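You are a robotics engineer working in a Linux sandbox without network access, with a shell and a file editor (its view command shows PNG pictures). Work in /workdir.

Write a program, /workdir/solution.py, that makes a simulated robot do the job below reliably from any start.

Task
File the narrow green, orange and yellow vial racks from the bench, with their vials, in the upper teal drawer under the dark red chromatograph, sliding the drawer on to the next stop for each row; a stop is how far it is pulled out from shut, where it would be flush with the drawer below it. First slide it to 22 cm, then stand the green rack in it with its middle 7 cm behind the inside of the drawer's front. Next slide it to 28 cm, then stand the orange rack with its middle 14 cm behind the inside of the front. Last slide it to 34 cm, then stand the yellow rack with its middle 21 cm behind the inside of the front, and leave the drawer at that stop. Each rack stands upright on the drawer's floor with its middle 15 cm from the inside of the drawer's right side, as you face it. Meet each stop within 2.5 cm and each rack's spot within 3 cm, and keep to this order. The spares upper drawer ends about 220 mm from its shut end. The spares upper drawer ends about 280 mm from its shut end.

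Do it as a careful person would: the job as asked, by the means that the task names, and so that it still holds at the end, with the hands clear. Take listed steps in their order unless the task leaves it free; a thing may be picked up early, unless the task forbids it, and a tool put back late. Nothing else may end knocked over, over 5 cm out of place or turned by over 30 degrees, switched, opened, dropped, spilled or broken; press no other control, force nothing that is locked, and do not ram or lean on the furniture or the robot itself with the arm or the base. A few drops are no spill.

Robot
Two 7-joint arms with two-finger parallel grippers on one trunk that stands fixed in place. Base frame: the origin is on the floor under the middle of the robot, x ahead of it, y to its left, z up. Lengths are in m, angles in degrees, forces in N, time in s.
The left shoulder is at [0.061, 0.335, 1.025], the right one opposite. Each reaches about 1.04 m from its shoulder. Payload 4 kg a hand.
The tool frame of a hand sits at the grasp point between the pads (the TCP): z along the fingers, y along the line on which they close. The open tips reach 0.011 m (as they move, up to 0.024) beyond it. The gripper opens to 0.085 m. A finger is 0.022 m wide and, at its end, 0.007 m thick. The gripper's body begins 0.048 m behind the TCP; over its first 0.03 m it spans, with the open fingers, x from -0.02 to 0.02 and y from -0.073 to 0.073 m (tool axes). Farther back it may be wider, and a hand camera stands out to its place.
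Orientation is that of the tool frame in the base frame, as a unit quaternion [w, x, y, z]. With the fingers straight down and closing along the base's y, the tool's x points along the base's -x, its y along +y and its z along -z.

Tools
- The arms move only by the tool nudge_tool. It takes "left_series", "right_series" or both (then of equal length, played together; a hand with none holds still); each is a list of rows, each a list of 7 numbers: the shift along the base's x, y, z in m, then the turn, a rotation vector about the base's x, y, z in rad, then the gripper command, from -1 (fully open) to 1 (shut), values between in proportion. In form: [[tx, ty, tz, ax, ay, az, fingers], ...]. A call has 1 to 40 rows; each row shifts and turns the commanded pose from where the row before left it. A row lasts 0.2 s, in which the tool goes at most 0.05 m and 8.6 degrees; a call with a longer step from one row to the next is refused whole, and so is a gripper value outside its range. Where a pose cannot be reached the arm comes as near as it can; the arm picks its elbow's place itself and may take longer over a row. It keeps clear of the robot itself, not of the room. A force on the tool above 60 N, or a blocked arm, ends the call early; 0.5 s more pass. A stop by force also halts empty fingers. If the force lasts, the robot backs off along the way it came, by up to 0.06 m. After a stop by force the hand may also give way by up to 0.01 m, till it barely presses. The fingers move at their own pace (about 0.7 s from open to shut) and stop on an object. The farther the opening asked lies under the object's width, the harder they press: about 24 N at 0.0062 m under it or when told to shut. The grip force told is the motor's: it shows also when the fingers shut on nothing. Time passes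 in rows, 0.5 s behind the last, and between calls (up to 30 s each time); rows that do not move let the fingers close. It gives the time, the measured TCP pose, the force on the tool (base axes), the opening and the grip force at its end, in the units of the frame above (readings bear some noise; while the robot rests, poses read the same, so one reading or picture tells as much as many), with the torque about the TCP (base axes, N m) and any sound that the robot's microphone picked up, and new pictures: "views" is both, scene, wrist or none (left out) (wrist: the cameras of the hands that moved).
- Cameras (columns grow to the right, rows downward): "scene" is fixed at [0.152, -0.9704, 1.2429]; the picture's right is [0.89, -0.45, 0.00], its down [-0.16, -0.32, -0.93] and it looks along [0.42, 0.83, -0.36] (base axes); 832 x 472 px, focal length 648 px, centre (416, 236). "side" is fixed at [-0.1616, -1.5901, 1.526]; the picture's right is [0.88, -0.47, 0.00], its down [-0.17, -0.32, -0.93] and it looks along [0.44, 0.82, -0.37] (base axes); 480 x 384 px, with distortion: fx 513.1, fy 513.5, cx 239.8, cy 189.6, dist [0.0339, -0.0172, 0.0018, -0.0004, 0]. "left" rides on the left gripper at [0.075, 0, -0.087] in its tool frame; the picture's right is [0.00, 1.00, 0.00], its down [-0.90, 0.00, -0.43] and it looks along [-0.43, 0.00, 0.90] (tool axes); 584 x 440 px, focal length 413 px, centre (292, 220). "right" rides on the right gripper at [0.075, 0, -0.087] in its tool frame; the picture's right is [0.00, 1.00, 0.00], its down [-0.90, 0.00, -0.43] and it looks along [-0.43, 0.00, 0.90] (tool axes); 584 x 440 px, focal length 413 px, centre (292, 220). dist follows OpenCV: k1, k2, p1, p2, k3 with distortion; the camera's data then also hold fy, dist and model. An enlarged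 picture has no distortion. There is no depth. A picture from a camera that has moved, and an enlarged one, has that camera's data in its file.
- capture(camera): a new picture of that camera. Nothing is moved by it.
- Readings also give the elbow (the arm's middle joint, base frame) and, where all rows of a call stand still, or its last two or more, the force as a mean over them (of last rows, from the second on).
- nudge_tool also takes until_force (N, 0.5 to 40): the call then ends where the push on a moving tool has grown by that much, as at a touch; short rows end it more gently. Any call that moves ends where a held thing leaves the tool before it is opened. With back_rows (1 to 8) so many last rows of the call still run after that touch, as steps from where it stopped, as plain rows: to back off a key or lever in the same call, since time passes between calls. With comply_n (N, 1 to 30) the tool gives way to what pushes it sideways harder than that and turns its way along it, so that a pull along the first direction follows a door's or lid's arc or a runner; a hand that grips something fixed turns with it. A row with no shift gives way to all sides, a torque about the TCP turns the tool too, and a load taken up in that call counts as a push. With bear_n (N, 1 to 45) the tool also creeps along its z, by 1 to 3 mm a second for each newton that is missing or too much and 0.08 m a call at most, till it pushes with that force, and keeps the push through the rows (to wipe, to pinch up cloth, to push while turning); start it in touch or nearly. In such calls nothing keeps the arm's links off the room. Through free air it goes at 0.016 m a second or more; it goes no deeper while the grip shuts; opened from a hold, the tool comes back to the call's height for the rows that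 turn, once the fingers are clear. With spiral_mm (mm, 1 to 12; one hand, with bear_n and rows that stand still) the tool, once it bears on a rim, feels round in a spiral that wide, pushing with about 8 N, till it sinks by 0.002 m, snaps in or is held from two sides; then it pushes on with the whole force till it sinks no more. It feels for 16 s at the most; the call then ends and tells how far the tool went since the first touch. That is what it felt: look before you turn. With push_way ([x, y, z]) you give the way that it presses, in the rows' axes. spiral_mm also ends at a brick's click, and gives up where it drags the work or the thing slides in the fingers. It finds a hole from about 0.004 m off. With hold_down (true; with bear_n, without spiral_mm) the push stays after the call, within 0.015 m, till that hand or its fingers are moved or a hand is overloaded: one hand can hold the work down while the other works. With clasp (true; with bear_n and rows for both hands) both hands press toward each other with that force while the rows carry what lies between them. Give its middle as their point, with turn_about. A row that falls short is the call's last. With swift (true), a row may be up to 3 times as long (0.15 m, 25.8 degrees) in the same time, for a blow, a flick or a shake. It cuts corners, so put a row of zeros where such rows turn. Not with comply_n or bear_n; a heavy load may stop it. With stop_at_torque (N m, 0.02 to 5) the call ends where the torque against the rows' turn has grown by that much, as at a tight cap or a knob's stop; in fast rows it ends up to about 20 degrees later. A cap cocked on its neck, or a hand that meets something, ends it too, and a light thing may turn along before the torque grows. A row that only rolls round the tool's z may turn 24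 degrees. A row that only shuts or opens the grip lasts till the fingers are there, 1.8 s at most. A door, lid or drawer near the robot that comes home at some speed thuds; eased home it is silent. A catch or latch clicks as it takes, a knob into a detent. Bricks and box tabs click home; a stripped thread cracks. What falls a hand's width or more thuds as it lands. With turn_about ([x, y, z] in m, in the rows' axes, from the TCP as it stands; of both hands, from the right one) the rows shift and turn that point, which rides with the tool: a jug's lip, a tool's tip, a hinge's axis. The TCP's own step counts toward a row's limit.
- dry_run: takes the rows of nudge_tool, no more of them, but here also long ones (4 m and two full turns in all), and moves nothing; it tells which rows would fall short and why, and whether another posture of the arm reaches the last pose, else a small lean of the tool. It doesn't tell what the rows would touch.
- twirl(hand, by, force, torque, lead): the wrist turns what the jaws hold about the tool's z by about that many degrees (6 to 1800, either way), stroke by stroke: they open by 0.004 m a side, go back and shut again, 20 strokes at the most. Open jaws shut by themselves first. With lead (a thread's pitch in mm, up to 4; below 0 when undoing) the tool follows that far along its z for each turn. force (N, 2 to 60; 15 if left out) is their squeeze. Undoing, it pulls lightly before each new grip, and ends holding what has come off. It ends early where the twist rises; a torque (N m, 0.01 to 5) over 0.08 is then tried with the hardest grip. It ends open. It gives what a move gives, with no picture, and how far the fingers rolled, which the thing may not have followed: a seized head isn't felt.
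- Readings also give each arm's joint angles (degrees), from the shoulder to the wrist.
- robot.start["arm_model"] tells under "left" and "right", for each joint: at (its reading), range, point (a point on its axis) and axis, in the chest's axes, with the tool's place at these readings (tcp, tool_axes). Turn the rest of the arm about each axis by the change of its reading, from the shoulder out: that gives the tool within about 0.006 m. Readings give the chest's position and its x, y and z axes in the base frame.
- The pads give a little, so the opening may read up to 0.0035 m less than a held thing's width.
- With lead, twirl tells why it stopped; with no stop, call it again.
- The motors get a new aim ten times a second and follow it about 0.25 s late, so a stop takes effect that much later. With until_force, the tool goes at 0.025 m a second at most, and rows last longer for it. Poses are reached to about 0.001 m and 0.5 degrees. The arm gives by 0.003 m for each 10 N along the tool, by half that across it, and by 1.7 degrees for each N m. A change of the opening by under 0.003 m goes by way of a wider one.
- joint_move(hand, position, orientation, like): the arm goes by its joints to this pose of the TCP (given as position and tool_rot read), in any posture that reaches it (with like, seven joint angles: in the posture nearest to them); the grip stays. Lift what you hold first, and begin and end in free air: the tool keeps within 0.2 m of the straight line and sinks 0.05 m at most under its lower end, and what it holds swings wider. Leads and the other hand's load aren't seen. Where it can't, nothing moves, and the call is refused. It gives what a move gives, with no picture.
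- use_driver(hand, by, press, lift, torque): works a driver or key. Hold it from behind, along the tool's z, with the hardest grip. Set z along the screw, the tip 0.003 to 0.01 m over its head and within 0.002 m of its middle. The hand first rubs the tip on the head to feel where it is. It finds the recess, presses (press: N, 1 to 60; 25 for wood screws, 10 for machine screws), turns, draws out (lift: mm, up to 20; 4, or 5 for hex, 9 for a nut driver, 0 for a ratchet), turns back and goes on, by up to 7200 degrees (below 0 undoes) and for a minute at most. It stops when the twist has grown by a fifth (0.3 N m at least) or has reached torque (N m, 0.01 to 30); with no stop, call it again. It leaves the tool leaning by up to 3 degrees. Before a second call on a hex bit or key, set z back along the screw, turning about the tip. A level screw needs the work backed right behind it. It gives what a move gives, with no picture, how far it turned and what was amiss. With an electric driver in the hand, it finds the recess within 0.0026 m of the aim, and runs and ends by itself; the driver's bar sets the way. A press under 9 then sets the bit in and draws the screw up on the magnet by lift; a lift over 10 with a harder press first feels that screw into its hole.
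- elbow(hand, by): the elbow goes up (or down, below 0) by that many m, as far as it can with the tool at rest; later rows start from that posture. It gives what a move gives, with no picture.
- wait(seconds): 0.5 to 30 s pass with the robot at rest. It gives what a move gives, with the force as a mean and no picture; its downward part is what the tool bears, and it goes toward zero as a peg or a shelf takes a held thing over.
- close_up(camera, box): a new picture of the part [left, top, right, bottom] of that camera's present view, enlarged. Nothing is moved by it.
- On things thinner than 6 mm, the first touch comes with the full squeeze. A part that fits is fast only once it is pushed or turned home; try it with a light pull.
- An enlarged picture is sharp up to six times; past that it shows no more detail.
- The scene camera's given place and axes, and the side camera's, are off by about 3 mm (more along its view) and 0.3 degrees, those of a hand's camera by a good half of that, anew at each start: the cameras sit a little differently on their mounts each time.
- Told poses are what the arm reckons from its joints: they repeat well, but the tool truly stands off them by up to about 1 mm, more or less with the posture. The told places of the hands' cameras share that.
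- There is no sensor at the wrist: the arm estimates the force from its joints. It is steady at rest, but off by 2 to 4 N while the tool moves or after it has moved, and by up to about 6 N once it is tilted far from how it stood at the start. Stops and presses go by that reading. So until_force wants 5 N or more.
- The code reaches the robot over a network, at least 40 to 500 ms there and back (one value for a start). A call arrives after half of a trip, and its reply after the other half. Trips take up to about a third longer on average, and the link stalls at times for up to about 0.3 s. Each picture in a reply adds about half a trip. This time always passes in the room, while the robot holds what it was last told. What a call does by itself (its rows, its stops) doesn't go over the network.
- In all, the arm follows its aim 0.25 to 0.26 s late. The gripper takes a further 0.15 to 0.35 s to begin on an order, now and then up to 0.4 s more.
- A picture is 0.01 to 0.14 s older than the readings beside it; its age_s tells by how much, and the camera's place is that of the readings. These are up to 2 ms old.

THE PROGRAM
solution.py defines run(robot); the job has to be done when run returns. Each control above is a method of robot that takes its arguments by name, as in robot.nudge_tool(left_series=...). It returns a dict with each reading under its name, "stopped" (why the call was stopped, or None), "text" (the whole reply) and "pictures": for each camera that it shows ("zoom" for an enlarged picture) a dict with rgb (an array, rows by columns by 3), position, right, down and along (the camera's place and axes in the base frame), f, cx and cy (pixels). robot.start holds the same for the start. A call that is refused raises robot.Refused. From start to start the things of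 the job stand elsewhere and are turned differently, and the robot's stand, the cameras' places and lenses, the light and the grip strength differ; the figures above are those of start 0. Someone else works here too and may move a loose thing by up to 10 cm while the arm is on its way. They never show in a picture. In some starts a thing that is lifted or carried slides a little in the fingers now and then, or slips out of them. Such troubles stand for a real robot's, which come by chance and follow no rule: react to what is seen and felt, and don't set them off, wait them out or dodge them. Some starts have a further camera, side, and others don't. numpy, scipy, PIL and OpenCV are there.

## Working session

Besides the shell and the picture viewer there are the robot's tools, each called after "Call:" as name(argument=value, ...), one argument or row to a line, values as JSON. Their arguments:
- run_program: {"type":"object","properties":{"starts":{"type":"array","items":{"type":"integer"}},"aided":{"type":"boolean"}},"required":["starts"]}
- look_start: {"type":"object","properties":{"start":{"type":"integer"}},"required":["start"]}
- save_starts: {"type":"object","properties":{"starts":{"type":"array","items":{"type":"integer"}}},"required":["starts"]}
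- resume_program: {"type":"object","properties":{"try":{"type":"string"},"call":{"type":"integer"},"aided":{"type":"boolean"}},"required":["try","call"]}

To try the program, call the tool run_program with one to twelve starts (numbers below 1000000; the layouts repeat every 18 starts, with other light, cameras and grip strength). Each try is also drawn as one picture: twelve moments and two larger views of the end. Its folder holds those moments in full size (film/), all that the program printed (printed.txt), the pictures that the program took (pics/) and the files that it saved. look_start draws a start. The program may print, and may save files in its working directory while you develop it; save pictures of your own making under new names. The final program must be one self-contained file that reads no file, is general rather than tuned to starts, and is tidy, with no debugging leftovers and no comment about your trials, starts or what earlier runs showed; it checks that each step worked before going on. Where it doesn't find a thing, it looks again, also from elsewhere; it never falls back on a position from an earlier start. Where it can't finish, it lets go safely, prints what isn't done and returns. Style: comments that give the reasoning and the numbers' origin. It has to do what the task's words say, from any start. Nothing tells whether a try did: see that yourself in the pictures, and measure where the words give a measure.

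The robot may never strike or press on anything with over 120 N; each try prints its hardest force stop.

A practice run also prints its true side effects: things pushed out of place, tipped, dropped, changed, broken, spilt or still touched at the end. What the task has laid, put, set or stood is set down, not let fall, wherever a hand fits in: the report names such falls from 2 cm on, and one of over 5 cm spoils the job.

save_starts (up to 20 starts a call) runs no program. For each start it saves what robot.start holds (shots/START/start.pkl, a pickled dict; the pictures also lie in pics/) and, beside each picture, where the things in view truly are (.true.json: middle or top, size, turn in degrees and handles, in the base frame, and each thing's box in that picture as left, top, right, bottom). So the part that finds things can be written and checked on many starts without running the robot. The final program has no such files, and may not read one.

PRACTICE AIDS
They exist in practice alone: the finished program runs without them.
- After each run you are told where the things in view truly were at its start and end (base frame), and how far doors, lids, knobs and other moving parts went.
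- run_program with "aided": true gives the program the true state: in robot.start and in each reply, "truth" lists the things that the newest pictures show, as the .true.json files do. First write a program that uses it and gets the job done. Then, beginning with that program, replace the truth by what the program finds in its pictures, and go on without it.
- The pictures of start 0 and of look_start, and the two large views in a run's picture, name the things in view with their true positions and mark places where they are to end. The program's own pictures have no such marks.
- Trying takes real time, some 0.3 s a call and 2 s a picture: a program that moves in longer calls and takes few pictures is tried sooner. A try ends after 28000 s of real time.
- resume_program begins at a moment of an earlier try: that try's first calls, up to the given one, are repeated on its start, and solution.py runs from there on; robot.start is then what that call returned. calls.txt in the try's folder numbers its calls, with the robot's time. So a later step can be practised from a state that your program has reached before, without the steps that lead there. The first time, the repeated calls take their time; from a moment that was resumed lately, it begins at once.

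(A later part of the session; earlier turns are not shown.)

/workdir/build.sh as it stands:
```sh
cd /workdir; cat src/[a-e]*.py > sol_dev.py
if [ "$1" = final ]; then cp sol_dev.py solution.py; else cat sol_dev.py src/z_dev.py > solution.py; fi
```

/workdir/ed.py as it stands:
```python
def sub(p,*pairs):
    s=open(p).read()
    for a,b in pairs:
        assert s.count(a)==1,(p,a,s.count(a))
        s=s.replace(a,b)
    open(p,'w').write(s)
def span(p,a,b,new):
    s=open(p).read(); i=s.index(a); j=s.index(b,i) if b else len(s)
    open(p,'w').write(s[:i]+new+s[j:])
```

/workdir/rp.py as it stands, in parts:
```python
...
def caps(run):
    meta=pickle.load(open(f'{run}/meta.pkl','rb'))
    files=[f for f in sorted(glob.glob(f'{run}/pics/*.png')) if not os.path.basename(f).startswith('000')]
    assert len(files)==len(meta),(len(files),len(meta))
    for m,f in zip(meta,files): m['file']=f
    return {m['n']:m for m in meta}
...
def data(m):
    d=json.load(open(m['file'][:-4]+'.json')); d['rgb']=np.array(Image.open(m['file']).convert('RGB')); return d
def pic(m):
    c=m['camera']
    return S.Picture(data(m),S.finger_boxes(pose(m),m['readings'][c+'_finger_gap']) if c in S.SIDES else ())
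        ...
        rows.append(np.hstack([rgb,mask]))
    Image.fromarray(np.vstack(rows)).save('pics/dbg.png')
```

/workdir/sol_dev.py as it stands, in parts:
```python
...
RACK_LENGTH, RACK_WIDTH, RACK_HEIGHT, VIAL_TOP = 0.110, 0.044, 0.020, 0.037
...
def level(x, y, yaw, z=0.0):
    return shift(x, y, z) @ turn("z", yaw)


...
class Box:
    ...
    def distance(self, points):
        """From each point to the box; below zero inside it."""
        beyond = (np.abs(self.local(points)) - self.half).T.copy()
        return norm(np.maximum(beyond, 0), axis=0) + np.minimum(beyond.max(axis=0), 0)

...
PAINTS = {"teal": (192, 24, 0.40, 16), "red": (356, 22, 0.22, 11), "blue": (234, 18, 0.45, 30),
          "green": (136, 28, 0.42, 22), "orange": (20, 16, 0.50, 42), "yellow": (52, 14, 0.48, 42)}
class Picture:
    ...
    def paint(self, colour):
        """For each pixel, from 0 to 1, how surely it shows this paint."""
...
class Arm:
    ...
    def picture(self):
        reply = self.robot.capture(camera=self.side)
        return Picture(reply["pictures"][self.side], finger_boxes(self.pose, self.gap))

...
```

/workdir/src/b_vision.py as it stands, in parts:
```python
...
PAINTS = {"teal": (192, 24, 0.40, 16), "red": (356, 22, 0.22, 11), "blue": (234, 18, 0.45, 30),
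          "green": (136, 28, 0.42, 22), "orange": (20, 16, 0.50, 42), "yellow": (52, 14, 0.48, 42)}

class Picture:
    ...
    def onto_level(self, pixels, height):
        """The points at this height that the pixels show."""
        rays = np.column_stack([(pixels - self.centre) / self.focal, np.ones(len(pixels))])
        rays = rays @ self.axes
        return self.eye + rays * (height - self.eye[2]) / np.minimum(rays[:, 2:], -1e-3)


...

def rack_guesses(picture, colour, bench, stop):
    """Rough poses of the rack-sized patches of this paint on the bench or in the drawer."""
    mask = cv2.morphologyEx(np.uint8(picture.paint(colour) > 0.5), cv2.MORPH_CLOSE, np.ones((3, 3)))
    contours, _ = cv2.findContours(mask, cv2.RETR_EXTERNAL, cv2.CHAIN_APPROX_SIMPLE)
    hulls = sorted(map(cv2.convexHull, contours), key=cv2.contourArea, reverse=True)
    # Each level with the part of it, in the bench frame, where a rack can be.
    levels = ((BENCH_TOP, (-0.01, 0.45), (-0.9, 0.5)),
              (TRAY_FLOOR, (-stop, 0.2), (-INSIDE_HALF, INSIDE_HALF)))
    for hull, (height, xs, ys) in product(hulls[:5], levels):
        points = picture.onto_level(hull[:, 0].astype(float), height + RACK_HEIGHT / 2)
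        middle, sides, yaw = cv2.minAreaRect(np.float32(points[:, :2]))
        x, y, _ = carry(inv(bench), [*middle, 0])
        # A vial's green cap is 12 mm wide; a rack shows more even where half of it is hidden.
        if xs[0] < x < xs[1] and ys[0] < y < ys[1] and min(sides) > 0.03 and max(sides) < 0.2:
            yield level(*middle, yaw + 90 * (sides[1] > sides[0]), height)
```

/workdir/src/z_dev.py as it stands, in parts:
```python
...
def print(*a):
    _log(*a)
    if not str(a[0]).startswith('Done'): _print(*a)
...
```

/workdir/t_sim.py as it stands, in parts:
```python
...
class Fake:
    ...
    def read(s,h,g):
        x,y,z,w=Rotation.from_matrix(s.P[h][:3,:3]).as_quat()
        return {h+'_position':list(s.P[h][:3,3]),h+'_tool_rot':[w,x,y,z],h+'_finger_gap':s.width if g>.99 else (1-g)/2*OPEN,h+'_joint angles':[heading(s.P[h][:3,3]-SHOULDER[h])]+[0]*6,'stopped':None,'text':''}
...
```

```bash
cd /workdir && grep -E "PIC|fit|hold|Done|Setback" runs/009_start27/log.txt | cut -c1-230 | tail -75
```

```text
19 PIC left [0.08, ([0.684, -0.279, 0.885], 0.0, 0), ([0.68, -0.39, 0.885], -90.0, 0), ([0.68, -0.53, 0.885], -90.0, 0)]
22 PIC left [0.08, ([0.684, -0.279, 0.885], 0.0, 0), ([0.68, -0.39, 0.885], -90.0, 0), ([0.68, -0.53, 0.885], -90.0, 0)]
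   fit teal [ 0.6009 -0.1102 -0.0551  0.0825] [0.0003 0.0002 0.0402 0.0003] 0.55 [ 0.5274 -0.1101  0.7605]
Done: find the drawer.
35 PIC right [0.2183, ([0.684, -0.279, 0.885], 0.0, 0), ([0.68, -0.39, 0.885], -90.0, 0), ([0.68, -0.53, 0.885], -90.0, 0)]
   fit teal [0.2183] [0.0002] 0.89 [ 0.3915 -0.11    0.7605]
Done: slide the drawer to 22 cm.
38 PIC right [0.2183, ([0.684, -0.279, 0.885], 0.0, 0), ([0.68, -0.39, 0.885], -90.0, 0), ([0.68, -0.53, 0.885], -90.0, 0)]
   fit green [-0.0002 -0.0024 -0.3876 -0.6533] [0.0002 0.0004 0.2592 0.3359] 1.0 [ 0.6869 -0.2774  0.8884]
   fit orange [-0.0005  0.0009  0.0283 -0.6189] [0.0002 0.0002 0.2087 0.3113] 1.0 [ 0.6828 -0.3876  0.8883]
   fit yellow [ 0.0005  0.0007 -0.2354 -0.002 ] [0.0003 0.0002 0.2432 0.0939] 0.98 [ 0.6831 -0.5286  0.885 ]
   fit blue [-0.003   0.0025 -0.0751  0.0451] [0.0003 0.0003 0.2832 0.0907] 0.87 [ 0.8034 -0.2563  0.8847]
41 PIC right [0.2183, ([0.684, -0.279, 0.885], 0.0, 0), ([0.68, -0.39, 0.885], -90.0, 0), ([0.68, -0.53, 0.885], -90.0, 0), ([0.8, -0.26, 0.885], -93.0, 0)]
   fit green [-0.0004 -0.0003  0.2175 -0.1537] [0.0001 0.0001 0.0995 0.041 ] 1.0 [ 0.6865 -0.2778  0.8859]
48 PIC right [0.2183, ([0.488, -0.309, 0.901], 89.0, 0), ([0.68, -0.39, 0.885], -90.0, 0), ([0.68, -0.53, 0.885], -90.0, 0)]
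   hold [ 0.4868 -0.3051  0.8908] 89.4 0.2 change [0.0015 0.4967]
51 PIC right [0.2183, ([0.489, -0.31, 0.771], 90.0, 0), ([0.68, -0.39, 0.885], -90.0, 0), ([0.68, -0.53, 0.885], -90.0, 0)]
   hold [ 0.4879 -0.2663  0.7609] 89.9 0.2 change [0.0395 0.0231]
59 PIC right [0.2183, ([0.489, -0.35, 0.718], 90.0, 0), ([0.68, -0.39, 0.885], -90.0, 0), ([0.68, -0.53, 0.885], -90.0, 0)]
   fit green [0.0012 0.0002 0.0839 0.178 ] [0.0004 0.0002 0.2453 0.188 ] 0.72 [ 0.4901 -0.3515  0.717 ]
62 PIC right [0.2183, ([0.489, -0.35, 0.718], 90.0, 0), ([0.68, -0.39, 0.885], -90.0, 0), ([0.68, -0.53, 0.885], -90.0, 0)]
   fit green [0.0022 0.0009 0.1527 0.1708] [0.0001 0.0001 0.1568 0.0582] 0.62 [ 0.4892 -0.349   0.7171]
69 PIC right [0.2183, ([0.489, -0.305, 0.772], 90.0, 0), ([0.68, -0.39, 0.885], -90.0, 0), ([0.68, -0.53, 0.885], -90.0, 0)]
   hold [ 0.4897 -0.3327  0.7608] 89.9 0.7 change [0.0291 0.7465]
72 PIC right [0.2183, ([0.488, -0.276, 0.772], 90.0, 1), ([0.68, -0.39, 0.885], -90.0, 0), ([0.68, -0.53, 0.885], -90.0, 0)]
   hold [ 0.4882 -0.3261  0.7611] 89.9 0.2 change [0.022  0.4446]
80 PIC right [0.2183, ([0.488, -0.254, 0.718], 90.0, 0), ([0.68, -0.39, 0.885], -90.0, 0), ([0.68, -0.53, 0.885], -90.0, 0)]
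   fit green [-0.0008  0.0001  0.3547  0.1975] [0.0003 0.0002 0.2559 0.2368] 0.72 [ 0.4894 -0.2552  0.7168]
84 PIC right [0.2183, ([0.488, -0.254, 0.718], 90.0, 0), ([0.68, -0.39, 0.885], -90.0, 0), ([0.68, -0.53, 0.885], -90.0, 0)]
   fit green [ 0.0037  0.0024 -0.1885  0.6216] [0.0002 0.0001 0.1041 0.0854] 0.93 [ 0.487  -0.2532  0.715 ]
91 PIC right [0.2183, ([0.489, -0.308, 0.771], 90.0, 0), ([0.68, -0.39, 0.885], -90.0, 0), ([0.68, -0.53, 0.885], -90.0, 0)]
   hold [ 0.4881 -0.3045  0.7594] 90.1 0.4 change [0.0025 0.9304]
94 PIC right [0.2183, ([0.489, -0.309, 0.773], 90.0, 1), ([0.68, -0.39, 0.885], -90.0, 0), ([0.68, -0.53, 0.885], -90.0, 0)]
   hold [ 0.4882 -0.3061  0.7617] 90.1 0.2 change [0.0004 0.1829]
102 PIC right [0.2183, ([0.49, -0.309, 0.718], 90.0, 0), ([0.68, -0.39, 0.885], -90.0, 0), ([0.68, -0.53, 0.885], -90.0, 0)]
   fit green [0.0002 0.0003 0.2913 0.2037] [0.0003 0.0002 0.2482 0.2209] 0.74 [ 0.4912 -0.3102  0.7168]
Done: file the green rack.
112 PIC right [0.2791, ([0.429, -0.309, 0.718], 90.0, 0), ([0.68, -0.39, 0.885], -90.0, 0), ([0.68, -0.53, 0.885], -90.0, 0)]
   fit teal [0.279] [0.0002] 0.93 [ 0.3309 -0.1099  0.7605]
Done: slide the drawer to 28 cm.
115 PIC right [0.2791, ([0.429, -0.309, 0.718], 90.0, 0), ([0.68, -0.39, 0.885], -90.0, 0), ([0.68, -0.53, 0.885], -90.0, 0)]
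   fit green [-0.0025 -0.0042  2.689   0.025 ] [0.0006 0.0005 0.7422 0.1016] 0.7 [ 0.4352 -0.3073  0.7179]
   fit orange [-0.0008  0.001  -0.0219 -0.8978] [0.0002 0.0002 0.2058 0.4166] 1.0 [ 0.683  -0.3878  0.8893]
   fit yellow [ 0.0011  0.0002 -0.4226 -0.0291] [0.0004 0.0002 0.2464 0.097 ] 0.98 [ 0.6828 -0.5285  0.8852]
   fit blue [-0.0034  0.0027 -0.1199 -0.0355] [0.0002 0.0002 0.2578 0.0873] 0.95 [ 0.803  -0.2567  0.8852]
118 PIC right [0.2791, ([0.429, -0.309, 0.718], 90.0, 0), ([0.68, -0.39, 0.885], -90.0, 0), ([0.68, -0.53, 0.885], -90.0, 0), ([0.8, -0.26, 0.885], -93.0, 0)]
   fit orange [-0.0042  0.0025 -0.028   0.0607] [0.0001 0.0001 0.0903 0.0322] 1.0 [ 0.6803 -0.3919  0.8847]
125 PIC right [0.2791, ([0.429, -0.309, 0.718], 90.0, 0), ([0.507, -0.302, 0.897], -90.0, 2), ([0.68, -0.53, 0.885], -90.0, 0)]
   hold [ 0.508  -0.3039  0.8868] 89.8 1.3 change [0.0047 0.8831]
128 PIC right [0.2791, ([0.429, -0.309, 0.718], 90.0, 0), ([0.506, -0.303, 0.772], -90.0, 1), ([0.68, -0.53, 0.885], -90.0, 0)]
   hold [ 0.5071 -0.3056  0.7597] 89.7 1.1 change [0.0009 1.3533]
136 PIC right [0.2791, ([0.429, -0.309, 0.718], 90.0, 0), ([0.506, -0.303, 0.718], -90.0, 0), ([0.68, -0.53, 0.885], -90.0, 0)]
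   fit green [-0.0001 -0.0012 -0.084   0.4626] [0.0003 0.0002 0.3    0.2701] 0.75 [ 0.4301 -0.3102  0.7155]
   fit orange [0.0002 0.0007 0.1396 0.0285] [0.0002 0.0002 0.1835 0.0897] 0.97 [ 0.5075 -0.3043  0.7178]
Done: file the orange rack.
150 PIC left [0.3389, ([0.369, -0.309, 0.718], 90.0, 0), ([0.446, -0.303, 0.718], -90.0, 0), ([0.68, -0.53, 0.885], -90.0, 0)]
   fit teal [0.3403] [0.0002] 0.59 [ 0.2696 -0.1099  0.7605]
Done: slide the drawer to 34 cm.
156 PIC right [0.3389, ([0.369, -0.309, 0.718], 90.0, 0), ([0.446, -0.303, 0.718], -90.0, 0), ([0.68, -0.53, 0.885], -90.0, 0)]
   fit green [-0.0014 -0.0054  0.4972  0.0313] [0.0007 0.0007 1.054  0.103 ] 0.67 [ 0.3751 -0.3067  0.7178]
   fit orange [-0.0033 -0.003  -1.478   0.0084] [0.0008 0.0006 0.9828 0.0997] 0.74 [ 0.4513 -0.302   0.7179]
   fit yellow [ 0.0023  0.0004 -0.2675 -0.4027] [0.0004 0.0002 0.2324 0.2629] 0.97 [ 0.6827 -0.5268  0.8873]
   fit blue [-0.0033  0.0028  0.0912 -0.0028] [0.0002 0.0002 0.2494 0.0839] 0.95 [ 0.803  -0.2564  0.885 ]
159 PIC right [0.3389, ([0.369, -0.309, 0.718], 90.0, 0), ([0.446, -0.303, 0.718], -90.0, 0), ([0.68, -0.53, 0.885], -90.0, 0), ([0.8, -0.26, 0.885], -93.0, 0)]
   fit yellow [-0.0052  0.0018 -0.1265 -0.1086] [0.0001 0.0001 0.0932 0.0414] 0.92 [ 0.6809 -0.5322  0.8856]
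166 PIC right [0.3389, ([0.369, -0.309, 0.718], 90.0, 0), ([0.446, -0.303, 0.718], -90.0, 0), ([0.519, -0.303, 0.901], -90.0, 0)]
   hold [ 0.5198 -0.3045  0.8904] 90.4 0.3 change [0.0013 0.2649]
169 PIC right [0.3389, ([0.369, -0.309, 0.718], 90.0, 0), ([0.446, -0.303, 0.718], -90.0, 0), ([0.519, -0.303, 0.771], -90.0, 0)]
   hold [ 0.5191 -0.3054  0.7602] 90.3 0.1 change [0.0009 0.3264]
177 PIC right [0.3388, ([0.369, -0.309, 0.718], 90.0, 0), ([0.446, -0.303, 0.718], -90.0, 0), ([0.519, -0.302, 0.718], -90.0, 0)]
   fit green [ 0.0004 -0.0023  0.0932  0.1312] [0.0003 0.0003 0.416  0.1597] 0.54 [ 0.3689 -0.3037  0.7172]
   fit orange [ 0.0003  0.     -0.0646  0.1166] [0.0003 0.0001 0.2088 0.1269] 0.88 [ 0.4453 -0.2979  0.7173]
   fit yellow [ 0.0001  0.0006 -0.0612  0.0647] [0.0002 0.0002 0.1932 0.0972] 0.98 [ 0.5183 -0.297   0.7176]
Done: file the yellow rack.
Done: take the hands clear.
```

View /workdir/runs/009_start27/film.png

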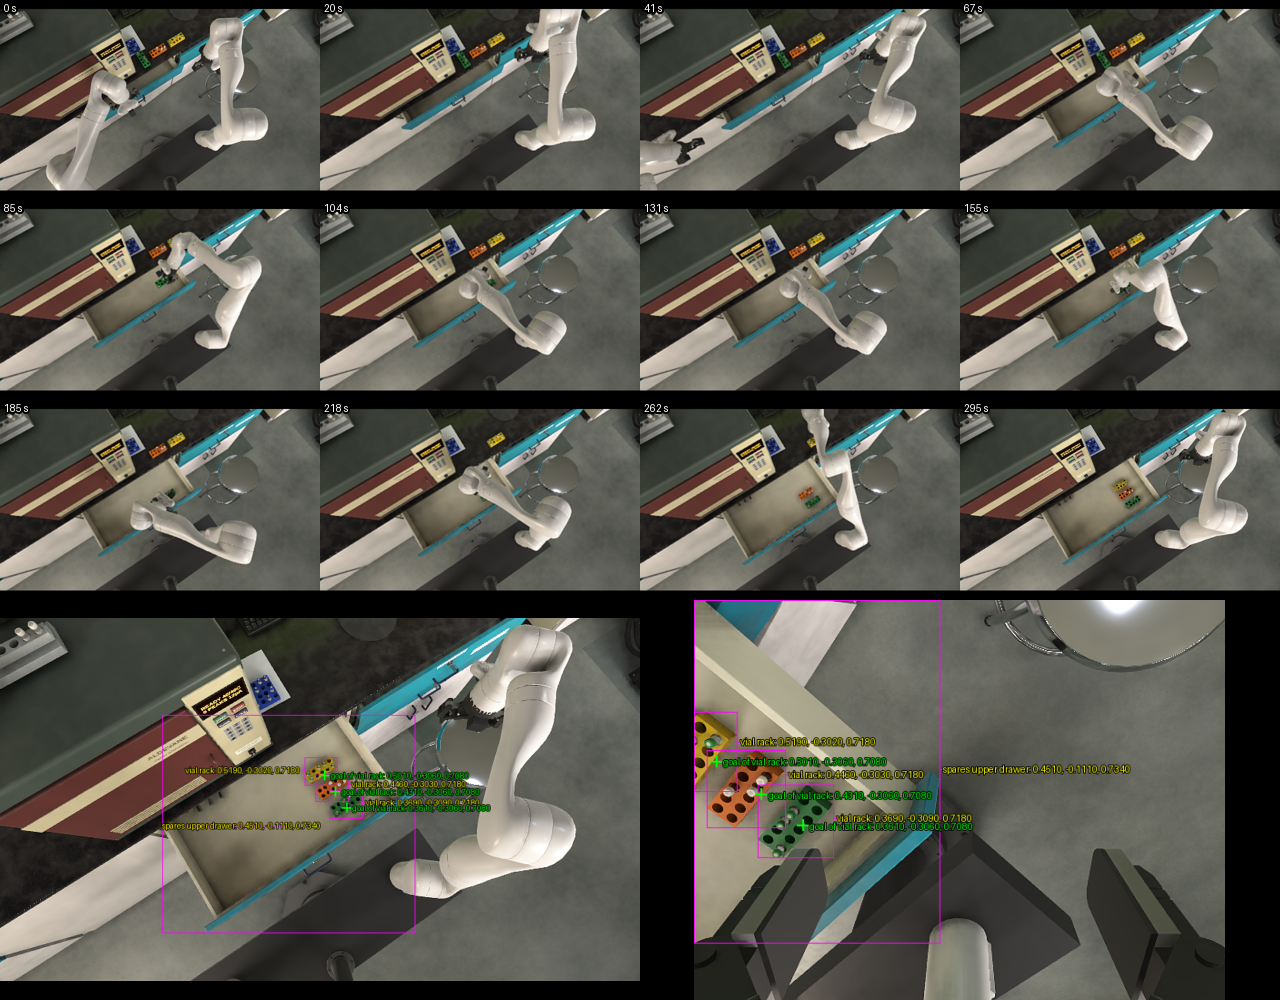

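```bash
cd /workdir && export OPENBLAS_NUM_THREADS=1 && cat rp.py && ls *.py && python3 - <<'E'
from rp import *
from sol_dev import *
from PIL import Image
run='runs/009_start27'
C=caps(run)
ims=[]
for n in (48,51,69,72,91,94):
    d=data(C[n]); P=pic(C[n])
    ims.append(np.vstack([np.array(d['rgb']), np.repeat((P.paint('green')*255).astype(np.uint8)[...,None],3,2)]))
Image.fromarray(np.hstack(ims[:3])).save('pics/dbg.png')
E
```

```text
"""Load a run's captures: list of (n, camera, Picture data, truth, readings, file)."""
import pickle,glob,json,os,sys
import numpy as np
from PIL import Image
import sol_dev as S
from scipy.spatial.transform import Rotation
def caps(run):
    meta=pickle.load(open(f'{run}/meta.pkl','rb'))
    files=[f for f in sorted(glob.glob(f'{run}/pics/*.png')) if not os.path.basename(f).startswith('000')]
    assert len(files)==len(meta),(len(files),len(meta))
    for m,f in zip(meta,files): m['file']=f
    return {m['n']:m for m in meta}
def pose(m):
    c=m['camera']; w,x,y,z=m['readings'][c+'_tool_rot']; p=S.shift(*m['readings'][c+'_position']); p[:3,:3]=Rotation.from_quat([x,y,z,w]).as_matrix(); return p
def data(m):
    d=json.load(open(m['file'][:-4]+'.json')); d['rgb']=np.array(Image.open(m['file']).convert('RGB')); return d
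def pic(m):
    c=m['camera']
    return S.Picture(data(m),S.finger_boxes(pose(m),m['readings'][c+'_finger_gap']) if c in S.SIDES else ())
def racks(m):
    return [S.level(*t['centre'][:2],t['yaw'],t['centre'][2]-.01) for t in m['truth'] or [] if t['name']=='vial rack' and t['size'][0]>.1]
if __name__=='__main__':
    import cv2
    rows=[]
    for a in sys.argv[1:]:
        run,n,col=a.split(':'); m=caps('runs/'+run)[int(n)]; p=pic(m); rgb=data(m)['rgb'].copy()
        mask=np.uint8(np.dstack([p.paint(col)*200]*3))
        for r in racks(m):
            b=S.rack_body(r,'green'); l,_=b.outline(p.eye,.002); P=S.carry(b.pose,l); sh=p.shows(P,())
            for (u,v),s in zip(p.project(P),sh):
                if abs(u)<2000 and abs(v)<2000: cv2.circle(mask,(int(round(u)),int(round(v))),1,(255,0,0) if s else (0,0,255),-1)
        rows.append(np.hstack([rgb,mask]))
    Image.fromarray(np.vstack(rows)).save('pics/dbg.png')
cam.py
ed.py
meas.py
mont.py
rp.py
show.py
sol_dev.py
solution.py
t1.py
t_bench.py
t_coarse.py
t_fit.py
t_plan.py
t_sim.py
tab.py
```

View /workdir/pics/dbg.png

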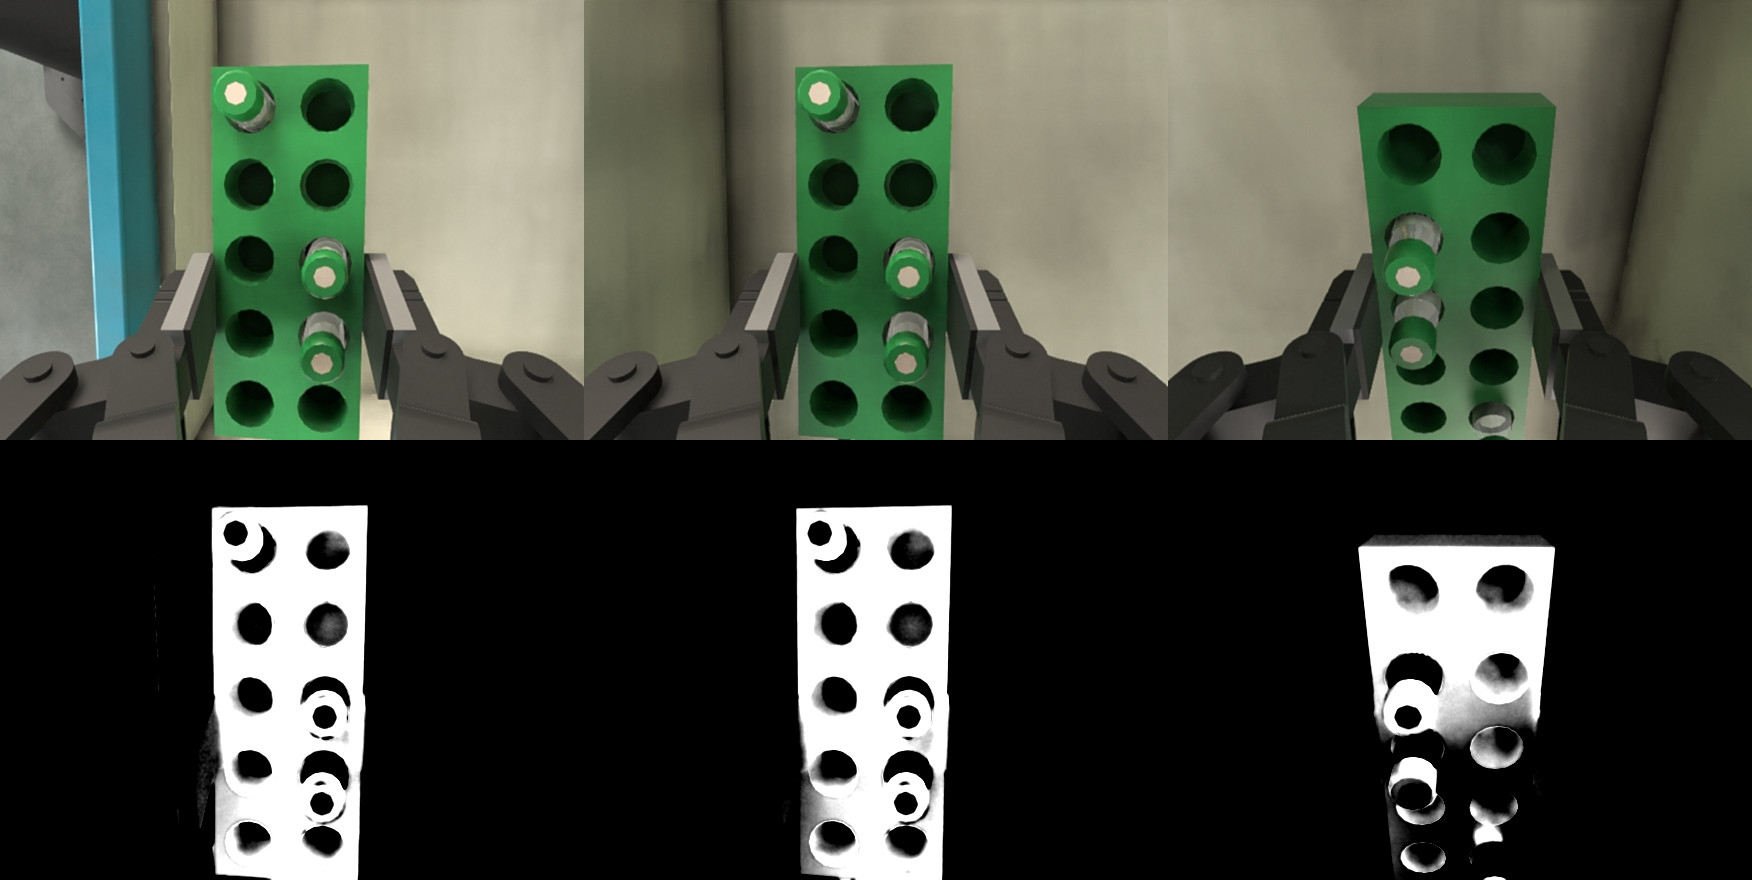

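```bash
cd /workdir && export OPENBLAS_NUM_THREADS=1 && cat t_fit.py && grep -h "hold" runs/00[589]_*/log.txt | awk '{print $(NF-1), $NF, $(NF-3)}' | tr -d '[]' | sort -n | tail -25 | tr '\n' ';'
```

```text
import sys
from rp import *
from sol_dev import *
import sol_dev
np.set_printoptions(precision=1,suppress=True,linewidth=200)
last=[None]; _f=sol_dev.fit_outlines
def spy(*a,**k): last[0]=_f(*a,**k); return last[0]
sol_dev.fit_outlines=spy
out={}
for run in sys.argv[1:]:
    seen=set()
    for n,m in caps(run).items():
        if m['camera']=='scene' or not m['truth']: continue
        key=tuple(np.round(m['readings'][m['camera']+'_position'],2))
        if key in seen: continue
        seen.add(key); p=pic(m)
        for r in racks(m):
            if min(abs(r[2,3]-.875),abs(r[2,3]-.708))>.002: continue
            top=carry(r,[(x,y,.02) for x in (-.033,-.011,.011,.033) for y in (0,)])
            if not p.shows(top,()).all(): continue
            sc={c:profiles(p.paint(c),p.project(top),0*top[:,:2],np.zeros(1)).mean() for c in('green','orange','yellow')}; c=max(sc,key=sc.get)
            if sc[c]<.4: continue
            d=norm(p.eye-r[:3,3]); g=r@level(.004,-.003,3)
            fit_rack(p,c,g,radii=(30,16,8,4) if d<.22 else (16,10,6,4)); f=last[0]; e=inv(r)@g@level(*f.values[:3])
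            out.setdefault((c,'near' if d<.22 else 'far',r[2,3]<.8),[]).append((1000*e[0,3],1000*e[1,3],heading(e[:3,0]),100*f.share,1000*f.values[3]))
            if f.share<.6 and r[2,3]>.8: print(run,n,c,round(d,2),np.array(out[(c,'near' if d<.22 else 'far',r[2,3]<.8)][-1]))
for k,v in sorted(out.items()):
    v=np.array(v); print(k,len(v),'rms',np.sqrt((v[:,:3]**2).mean(0)),'max',np.abs(v[:,:3]).max(0),'share',np.percentile(v[:,3],[0,10,50]),'along',np.percentile(v[:,4],[0,50,100]))
0.0019 1.0597 0.8;0.0021 0.3799 0.3;0.0022 0.2827 0.3;0.0023 0.3835 0.5;0.0024 0.2038 0.3;0.0025 0.9304 0.4;0.0025 1.3623 0.4;0.0028 2.5755 1.7;0.0032 0.1958 0.1;0.0035 1.3807 1.4;0.0035 1.6011 0.2;0.0042 0.2595 0.5;0.0046 1.2513 1.0;0.0047 0.8831 1.3;0.0047 11.2373 change;0.005 0.5819 0.8;0.0084 10.6559 change;0.022 0.4446 0.2;0.0291 0.7465 0.7;0.034  change;0.0395 0.0231 0.2;0.053  change;0.118  change;0.471  change;0.673  change;
```

```bash
cd /workdir && export OPENBLAS_NUM_THREADS=1 && cat > t_fit2.py <<'E'
import sys,ast
import sol_dev
for kv in sys.argv[1].split(';'):
    if kv:
        k,v=kv.split('='); sol_dev.PAINTS[k]=ast.literal_eval(v)
del sys.argv[1]
exec(open('t_fit.py').read())
E
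(python3 t_fit2.py "" runs/005_* runs/008_* runs/009_* > /tmp/a.txt 2>&1 &  python3 t_fit2.py "green=(136,28,0.26,20);orange=(20,16,0.40,42);yellow=(52,14,0.40,42)" runs/005_* runs/008_* runs/009_* > /tmp/b.txt 2>&1; wait); cat /tmp/a.txt; echo; cat /tmp/b.txt
```

```text
runs/005_start1 16 green 0.48 [ -2.4  -2.3  -3.5  47.7 482.4]
runs/005_start5 17 orange 0.5 [ -5.1 -48.5  -6.6  44.2 -14.2]
runs/005_start5 17 yellow 0.56 [ -9.7 -49.4   1.6  44.1 -75.2]
runs/005_start6 17 orange 0.51 [ -3.5 -28.4  24.7  32.6  11.6]
runs/008_start29 17 orange 0.49 [ -9.6 -44.  -14.7  37.2  55.7]
runs/008_start35 16 orange 0.49 [ -0.3 -46.7  -1.8  47.7   8.2]
runs/009_start28 17 orange 0.5 [ -3.7 -45.1  -8.3  38.4  -4.7]
runs/009_start28 17 yellow 0.56 [-10.3 -51.1   0.2  36.1 -71.6]
runs/009_start29 17 orange 0.49 [ -8.5 -47.   -2.2  30.2 -31.4]
('green', 'far', np.False_) 49 rms [4.8 1.8 2.2] max [22.7  6.5 14.7] share [47.7 76.7 95.3] along [-1622.2   -33.5   753.2]
('green', 'far', np.True_) 117 rms [1.6 3.8 1.1] max [ 6.3 10.1  5.2] share [39.5 52.3 65.1] along [-107.1  659.8 1955.9]
('green', 'near', np.False_) 33 rms [1.5 1.2 0.3] max [3.4 2.9 0.7] share [84.9 94.6 97.7] along [-1675.4  -150.3   345.8]
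('green', 'near', np.True_) 8 rms [3.  3.9 2.6] max [5.1 7.8 5. ] share [ 1.9 20.8 50.9] along [   0.   125.6 1237.5]
('orange', 'far', np.False_) 62 rms [ 2.3 13.8  3.9] max [ 9.6 48.5 24.7] share [30.2 90.8 96.5] along [-1619.2  -193.4    55.7]
('orange', 'far', np.True_) 62 rms [2.  2.2 1.9] max [10.1  9.7  9.1] share [ 4.7 56.4 89. ] along [-282.3   86.5 1672.1]
('orange', 'near', np.False_) 22 rms [1.2 1.2 0.2] max [2.2 3.5 0.3] share [90.7 94.4 98.8] along [-1168.9    47.9   256.2]
('orange', 'near', np.True_) 6 rms [2.2 3.  0.3] max [3.4 6.  0.7] share [53.4 62.6 83.4] along [-867.    94.4 1920.2]
('yellow', 'far', np.False_) 65 rms [2.3 9.1 0.3] max [10.3 51.1  1.6] share [36.1 76.  84.9] along [-1318.5   -42.4   300. ]
('yellow', 'far', np.True_) 18 rms [5.7 5.6 6.8] max [23.2 22.9 28.9] share [10.7 82.9 92.4] along [-156.2   24.1 1499.1]
('yellow', 'near', np.False_) 18 rms [1.  1.  0.2] max [2.4 2.2 0.5] share [76.7 89.5 92.1] along [-679.2   22.9  478.3]
('yellow', 'near', np.True_) 4 rms [1.8 1.6 0.2] max [2.  2.6 0.3] share [90.7 90.7 91.3] along [-663.7 -358.4  180.1]

runs/005_start5 17 orange 0.5 [ -5.  -48.9  -6.7  40.7 -27. ]
runs/005_start5 17 yellow 0.56 [ -9.  -50.6  -0.8  44.1 -64.6]
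runs/005_start6 17 orange 0.51 [ -2.6 -26.   24.   36.   70.7]
runs/005_start6 17 yellow 0.56 [-27.7 -44.1  27.2  30.  -75.8]
runs/008_start29 17 orange 0.49 [ -0.7 -48.7   0.4  44.2  30.3]
runs/008_start35 16 orange 0.49 [  0.1 -49.2   0.6  46.5  11.2]
runs/009_start28 17 orange 0.5 [ -4.1 -46.2  -9.1  38.4  -1.2]
runs/009_start28 17 yellow 0.56 [-10.1 -50.5   1.3  39.3 -88. ]
runs/009_start29 17 orange 0.49 [ -1.2 -48.7   0.1  44.2  38.8]
('green', 'far', np.False_) 49 rms [5.5 1.6 2.2] max [24.6  5.3 14.9] share [66.  84.9 96.5] along [-1590.7   -40.7   626.7]
('green', 'far', np.True_) 117 rms [1.5 2.8 0.6] max [ 6.1 10.2  4.8] share [41.9 58.1 87.2] along [-150.   154.5 1611.8]
('green', 'near', np.False_) 33 rms [1.5 1.2 0.3] max [3.3 2.9 0.7] share [81.4 95.5 97.7] along [-1657.2  -157.7   301.5]
('green', 'near', np.True_) 8 rms [2.5 3.5 1.7] max [4.  7.  3.7] share [16.7 28.3 59.3] along [ -20.4  335.4 1758.5]
('orange', 'far', np.False_) 62 rms [ 1.6 14.3  3.4] max [ 5.  49.2 24. ] share [36.  90.8 96.5] along [-1618.5  -216.8    70.7]
('orange', 'far', np.True_) 62 rms [1.9 2.1 1.7] max [10.1  9.7  9.1] share [ 4.7 57.7 93.2] along [-285.5   72.2 1664.3]
('orange', 'near', np.False_) 22 rms [1.2 1.2 0.2] max [2.2 3.5 0.3] share [90.7 94.4 98.8] along [-1168.9    49.6   257.9]
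('orange', 'near', np.True_) 6 rms [2.1 3.1 0.3] max [3.3 6.1 0.6] share [56.9 64.3 84.2] along [-830.9   95.  2018.7]
('yellow', 'far', np.False_) 66 rms [ 4.1 10.6  3.4] max [27.7 50.6 27.2] share [30.  75.6 84.9] along [-1318.4   -54.5   363.1]
('yellow', 'far', np.True_) 18 rms [5.7 5.6 6.8] max [23.2 22.9 28.9] share [10.7 91.5 95.3] along [-224.2   40.8 1458.2]
('yellow', 'near', np.False_) 18 rms [1.  1.  0.2] max [2.4 2.2 0.5] share [76.7 89.5 92.1] along [-679.2   23.1  478.3]
('yellow', 'near', np.True_) 4 rms [1.9 1.6 0.2] max [2.1 2.6 0.3] share [90.7 91.  92.4] along [-696.2 -360.   122. ]
```

```bash
cd /workdir && export OPENBLAS_NUM_THREADS=1 && sed -i 's/if f.share<.6 and r\[2,3\]>.8:/if f.share<.7 and r[2,3]<.8 and d<.22:/' t_fit.py && python3 t_fit2.py "green=(136,28,0.26,20);orange=(20,16,0.40,42);yellow=(52,14,0.40,42)" runs/005_* runs/008_* runs/009_* | grep runs
```

```text
runs/005_start3 205 orange 0.19 [   0.3    6.1    0.3   56.9 2018.7]
runs/005_start5 80 green 0.2 [   0.4   -5.2    3.7   33.3 1758.5]
runs/009_start27 128 green 0.2 [ -1.6   2.   -0.   63.3 975.1]
runs/009_start29 85 green 0.19 [ -0.2  -2.    0.5  55.2 309.7]
runs/009_start31 84 green 0.18 [ -1.2  -7.    0.7  51.  -20.4]
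runs/009_start34 97 green 0.19 [ 4.  -3.   3.  16.7  0. ]
```

```bash
cd /workdir && export OPENBLAS_NUM_THREADS=1 && python3 - <<'E'
from ed import *
sub('src/b_vision.py',('"green": (136, 28, 0.42, 22), "orange": (20, 16, 0.50, 42), "yellow": (52, 14, 0.48, 42)}','"green": (136, 28, 0.28, 20), "orange": (20, 16, 0.42, 42), "yellow": (52, 14, 0.44, 42)}'))
E
sh build.sh; python3 rp.py 005_start5:80:green 009_start31:84:green 009_start34:97:green; python3 -c "
from PIL import Image
i=Image.open('pics/dbg.png'); i.resize((i.width*2//3,i.height*2//3)).save('pics/dbg.png')"
```

```text
(no output)
```

View /workdir/pics/dbg.png

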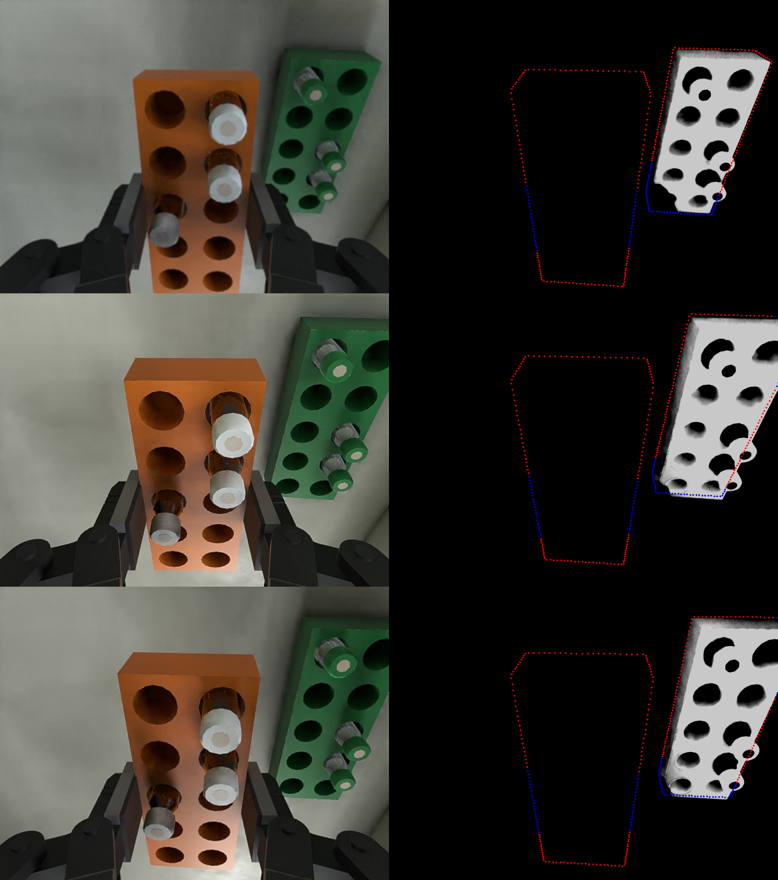

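```bash
cd /workdir && export OPENBLAS_NUM_THREADS=1 && grep -n '"green": (136' src/b_vision.py; (python3 t_fit2.py "green=(136,28,0.28,15)" runs/005_* runs/008_* runs/009_* > /tmp/a.txt 2>&1 &  python3 t_fit2.py "green=(136,28,0.30,11)" runs/005_* runs/008_* runs/009_* > /tmp/b.txt 2>&1; wait); grep "'green'" /tmp/a.txt; echo; grep "'green'" /tmp/b.txt
```

```text
7:          "green": (136, 28, 0.28, 20), "orange": (20, 16, 0.42, 42), "yellow": (52, 14, 0.44, 42)}
('green', 'far', np.False_) 49 rms [5.8 1.7 2.2] max [24.7  5.  15. ] share [70.2 82.3 96.5] along [-1633.6   -82.6   486.8]
('green', 'far', np.True_) 117 rms [1.5 2.5 0.8] max [ 6.4 10.1  5.8] share [41.9 58.1 88.2] along [-130.2  146.  1596.9]
('green', 'near', np.False_) 33 rms [1.5 1.2 0.3] max [3.3 2.9 0.7] share [73.3 94.8 97.7] along [-1675.4  -157.7   300. ]
('green', 'near', np.True_) 8 rms [2.  1.5 0.8] max [3.8 2.1 2.3] share [45.8 49.4 68.3] along [ -59.   247.6 1557. ]

('green', 'far', np.False_) 49 rms [6.3 1.8 2.2] max [25.   5.3 14.8] share [61.6 77.8 96.5] along [-1606.1  -112.3   470.5]
('green', 'far', np.True_) 117 rms [1.5 2.4 0.7] max [ 6.6 10.1  4.8] share [41.9 58.1 87.2] along [-110.5  142.7 1723.6]
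('green', 'near', np.False_) 33 rms [1.5 1.2 0.3] max [3.3 2.9 0.7] share [72.1 94.8 97.7] along [-1675.4  -155.    300.9]
('green', 'near', np.True_) 8 rms [2.  1.9 1.9] max [3.8 4.1 5.3] share [35.2 54.9 73.3] along [-278.3  261.7  974. ]
```

```bash
cd /workdir && export OPENBLAS_NUM_THREADS=1 && python3 - <<'E'
from ed import *
sub('src/b_vision.py',('(136, 28, 0.28, 20)','(136, 28, 0.28, 16)'))
span('src/b_vision.py','def rack_guesses(','            yield level(*middle, yaw + 90 * (sides[1] > sides[0]), height)\n','XXX') if False else None
s=open('src/b_vision.py').read()
i=s.index('def rack_guesses(')
s=s[:i]+'''def rack_guesses(picture, colour, stand):
    """Rough poses of the rack-sized patches of this paint on top of the box stand."""
    mask = cv2.morphologyEx(np.uint8(picture.paint(colour) > 0.5), cv2.MORPH_CLOSE, np.ones((3, 3)))
    contours, _ = cv2.findContours(mask, cv2.RETR_EXTERNAL, cv2.CHAIN_APPROX_SIMPLE)
    height = stand.high[2]
    for hull in sorted(map(cv2.convexHull, contours), key=cv2.contourArea, reverse=True)[:5]:
        points = picture.onto_level(hull[:, 0].astype(float), height + RACK_HEIGHT / 2)
        middle, sides, yaw = cv2.minAreaRect(np.float32(points[:, :2]))
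        pose = level(*middle, yaw + 90 * (sides[1] > sides[0]), height)
        # A vial's green cap is 12 mm wide; a rack shows more even where half of it is hidden.
        if stand.distance(pose[:3, 3]) < 0.01 and min(sides) > 0.03 and max(sides) < 0.2:
            yield pose


'''
open('src/b_vision.py','w').write(s)
E
cat ed.py; cat t_sim.py; grep -h "the push on the tool\|touch\|grown" runs/009_start22/log.txt | head -5
```

```text
def sub(p,*pairs):
    s=open(p).read()
    for a,b in pairs:
        assert s.count(a)==1,(p,a,s.count(a))
        s=s.replace(a,b)
    open(p,'w').write(s)
def span(p,a,b,new):
    s=open(p).read(); i=s.index(a); j=s.index(b,i) if b else len(s)
    open(p,'w').write(s[:i]+new+s[j:])
"""Offline: the whole job with a fake robot, true poses plus noise."""
import sys,time
import sol_dev as S
from sol_dev import *
from tab import things
from t_plan import desc
class Fake:
    class Refused(Exception): pass
    def __init__(s):
        s.start={'arm_model':{h:{'axis':[[0,0,1]]*7} for h in SIDES}}; s.P={h:station(h,45*np.sign(SHOULDER[h][1])) for h in SIDES}; s.width=RACK_WIDTH; s.rows=0
        for h in SIDES: s.start.update(s.read(h,-1))
    def read(s,h,g):
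        x,y,z,w=Rotation.from_matrix(s.P[h][:3,:3]).as_quat()
        return {h+'_position':list(s.P[h][:3,3]),h+'_tool_rot':[w,x,y,z],h+'_finger_gap':s.width if g>.99 else (1-g)/2*OPEN,h+'_joint angles':[heading(s.P[h][:3,3]-SHOULDER[h])]+[0]*6,'stopped':None,'text':''}
    def nudge_tool(s,**k):
        h='left' if 'left_series' in k else 'right'
        for r in k[h+'_series']:
            P=s.P[h].copy(); P[:3,3]+=r[:3]; P[:3,:3]=Rotation.from_rotvec(r[3:6]).as_matrix()@P[:3,:3]; s.P[h]=P; s.rows+=1
            if s.held and 'until_force' in k and (P@inv(s.held[1]))[2,3]<TRAY_FLOOR: return s.read(h,r[6])|{'stopped':'touch'}
        if s.held: s.true[s.held[0]]=s.P[h]@inv(s.held[1])
        if r[6]<.99: s.held=None
        return s.read(h,r[6])
    held=None
    def dry_run(s,**k): return {'text':''}
def layout(s):
    T=things(s); dr=[t for t in T if t['name']=='spares upper drawer' and 'handles' in t][0]
    u=-unit(np.array(dr['axis'])); h=np.array(dr['handles'][0])+.108*u; v=np.array([*h[:2],heading(u),.08]); B=level(*v[:3])
    r=sorted([inv(B)@level(*t['centre'][:2],t['yaw'],.875) for t in T if t['name']=='vial rack'],key=lambda p:-p[1,3])
    return v,dict(zip(('green','orange','yellow'),r),blue=level(.2,-.149,-3,.875))
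def one(seed,mode):
    rng=np.random.default_rng(seed); v,R=layout(seed%18); note=''
    if 'w' in mode: v[:3]+=rng.uniform(-1,1,3)*[.03,.05,5]; note+=str(v[:3].round(3))
    if 'm' in mode:
        c=ROWS[rng.integers(3)][0]
        while True:
            a=rng.uniform(0,360); p=shift(*carry(turn('z',a),[rng.uniform(.03,.1),0,0]))@R[c]@turn('z',rng.uniform(-25,25))
            if p[0,3]>.04 and rack_clearance(p,walls(np.eye(4),.08)+[b for k in R if k!=c for b in rack_boxes(R[k],k)])>.005: break
        R[c]=p; note+=f' {c}{p[:2,3].round(3)}{heading(p[:3,0]):.0f}'
    B=level(*v[:3]); rob=Fake(); rob.true={c:B@p for c,p in R.items()}; out=[]
    noisy=lambda p,k:shift(*rng.normal(0,k,2))@p@turn('z',rng.normal(0,300*k))
    class J(Job):
        def measure_stop(s,p): return True
        def slide_drawer(s,stop):
            rob.width=FRONT_THICK; old=s.room.stop
            try: return super().slide_drawer(stop)
            finally:
                rob.width=RACK_WIDTH; rob.true={c:s.room.shifted(p,old-s.room.stop) if in_drawer(p) else p for c,p in rob.true.items()}
        def note_racks(s,p,*a):
            s.room.racks.update({c:noisy(p,.002) for c,p in rob.true.items()}); return list(rob.true)
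        def measure_hold(s,c,held): return held
        def take(s,c,d):
            m=super().take(c,d); rob.held=(c,m.grip.held); out.append(c[0]+':'+desc(m)); return m
    Arm.picture=lambda s:True
    S.fit_rack=lambda p,c,*a,**k:noisy(rob.true[c],.0015)
    sb=[]; S.print=lambda *a:sb.append(a[0])
    job=J(rob); job.room=Room(v+rng.normal(0,1)*np.array([.002,0,0,.002])+rng.normal(0,1,4)*[.001,.0013,.1,0]); t=time.time()
    try:
        for c,stop,depth in ROWS:
            job.persist(job.slide_drawer,stop); job.persist(job.file_rack,c,depth)
        job.rest(); res='ok'
    except Setback as e: res='FAIL'
    if 'v' in mode or res!='ok' or sb: print(seed,seed%18,note,res,rob.rows,round(time.time()-t),' | '.join(out),set(sb),flush=True)
    return res=='ok',job
if __name__=='__main__':
    a,b=map(int,sys.argv[2:4]); r=[one(s,sys.argv[1])[0] for s in range(a,b)]; print(sum(r),'of',len(r))
```

```bash
cd /workdir && export OPENBLAS_NUM_THREADS=1 && grep -B3 -A3 -h "hold" runs/009_start22/log.txt | cut -c1-220 | sed -n 1,14p; echo; python3 - <<'E'
# height of the tool at the set-down touch against 12 mm above
import re,glob
for f in sorted(glob.glob('runs/00[89]*/log.txt')):
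    L=open(f).read().split('\n'); out=[]
    for i,l in enumerate(L):
        if l.startswith('   hold') and not any(x.startswith('   hold') for x in L[i+1:i+5]):
            try:
                z=[float(re.search(r'\[([^\]]*)\]',x).group(1).split(',')[2]) for x in L[i+2:i+4]]
                F=re.findall(r'\[([^\]]*)\]',L[i+3])[2]
                out.append(f'{1000*(z[0]-z[1]):.1f} ({F.split(",")[2]})')
            except Exception as e: out.append('?')
    print(f,out)
E
```

```text
59 105.3 r 1 [0.7705, -0.0768, 0.9195] [7, 60, -44, 47, 47, 65, -40] 0.0448 [-1.5, -0.8, -1.3] 
60 109.7 r 19 [0.5921, -0.1112, 0.9202] [-18, 63, -76, 72, 44, 75, 43] 0.0448 [-1.7, -3.7, -0.9] 
61 PIC right [0.217, ([0.59, -0.106, 0.901], 90.0, 0), ([0.78, -0.19, 0.885], -90.0, 0), ([0.78, -0.33, 0.885], -90.0, 0)]
   hold [ 0.5912 -0.107   0.8928] 89.8 0.3 change [0.0022 0.2827]
62 111.1 r 2 [0.5923, -0.1111, 0.9202] [-18, 63, -76, 72, 44, 75, 43] 0.0448 [-2.0, -3.0, -0.9] 
63 113.3 r 8 [0.5921, -0.1105, 0.788] [-19, 73, -70, 79, 52, 61, 42] 0.0448 [0.0, -1.2, -1.3] 
64 PIC right [0.217, ([0.59, -0.106, 0.769], 90.0, 0), ([0.78, -0.19, 0.885], -90.0, 0), ([0.78, -0.33, 0.885], -90.0, 0)]
   hold [ 0.5913 -0.1058  0.7602] 89.9 0.5 change [0.0004 0.3205]
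65 114.7 r 2 [0.592, -0.1103, 0.788] [-18, 73, -70, 79, 52, 61, 41] 0.0448 [0.4, -1.1, -1.4] 
66 116.1 r 4 [0.5919, -0.1105, 0.7474] [-18, 76, -67, 80, 54, 58, 42] 0.0448 [-0.1, -1.3, -1.5] 
67 119.9 r 29 [0.5922, -0.1105, 0.7368] [-18, 76, -66, 80, 54, 56, 42] 0.0448 [0.6, -0.3, 0.3] stopped in row 16 (right hand): the force on the tool changed by as much as was asked; the commanded pose now lies on the row
--
93 161.9 r 3 [0.7787, -0.1773, 0.9191] [-15, 73, -75, 38, 44, 76, 62] 0.0445 [0.1, -1.5, 0.9] 
94 169.8 r 36 [0.6068, -0.1001, 0.919] [31, 63, -12, 34, 32, 105, -125] 0.0445 [-1.5, -1.7, -0.8] 

runs/008_start20/log.txt []
runs/008_start26/log.txt []
runs/008_start27/log.txt []
runs/008_start29/log.txt []
runs/008_start32/log.txt []
runs/008_start33/log.txt []
runs/008_start34/log.txt []
runs/008_start35/log.txt []
runs/009_start22/log.txt ['10.6 ( 0.3)', '8.1 ( 2.4)', '12.1 ( 0.8)']
runs/009_start25/log.txt ['7.7 ( -0.4)', '11.8 ( 2.0)', '12.9 ( 1.3)']
runs/009_start27/log.txt ['11.9 ( 1.1)', '12.6 ( 1.8)', '6.9 ( 1.4)', '11.8 ( 0.6)', '12.6 ( 0.9)']
runs/009_start28/log.txt ['11.9 ( 1.1)', '14.1 ( 1.5)', '12.3 ( -0.3)']
runs/009_start29/log.txt ['11.8 ( 0.6)', '12.8 ( 1.3)', '12.3 ( 0.3)']
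runs/009_start30/log.txt ['11.3 ( 2.9)', '9.1 ( 3.6)', '14.0 ( 3.5)']
runs/009_start31/log.txt ['7.8 ( 3.5)', '6.6 ( 3.6)', '7.4 ( 2.8)']
runs/009_start34/log.txt ['10.9 ( 0.5)', '9.3 ( 1.5)', '9.9 ( 1.2)']
```

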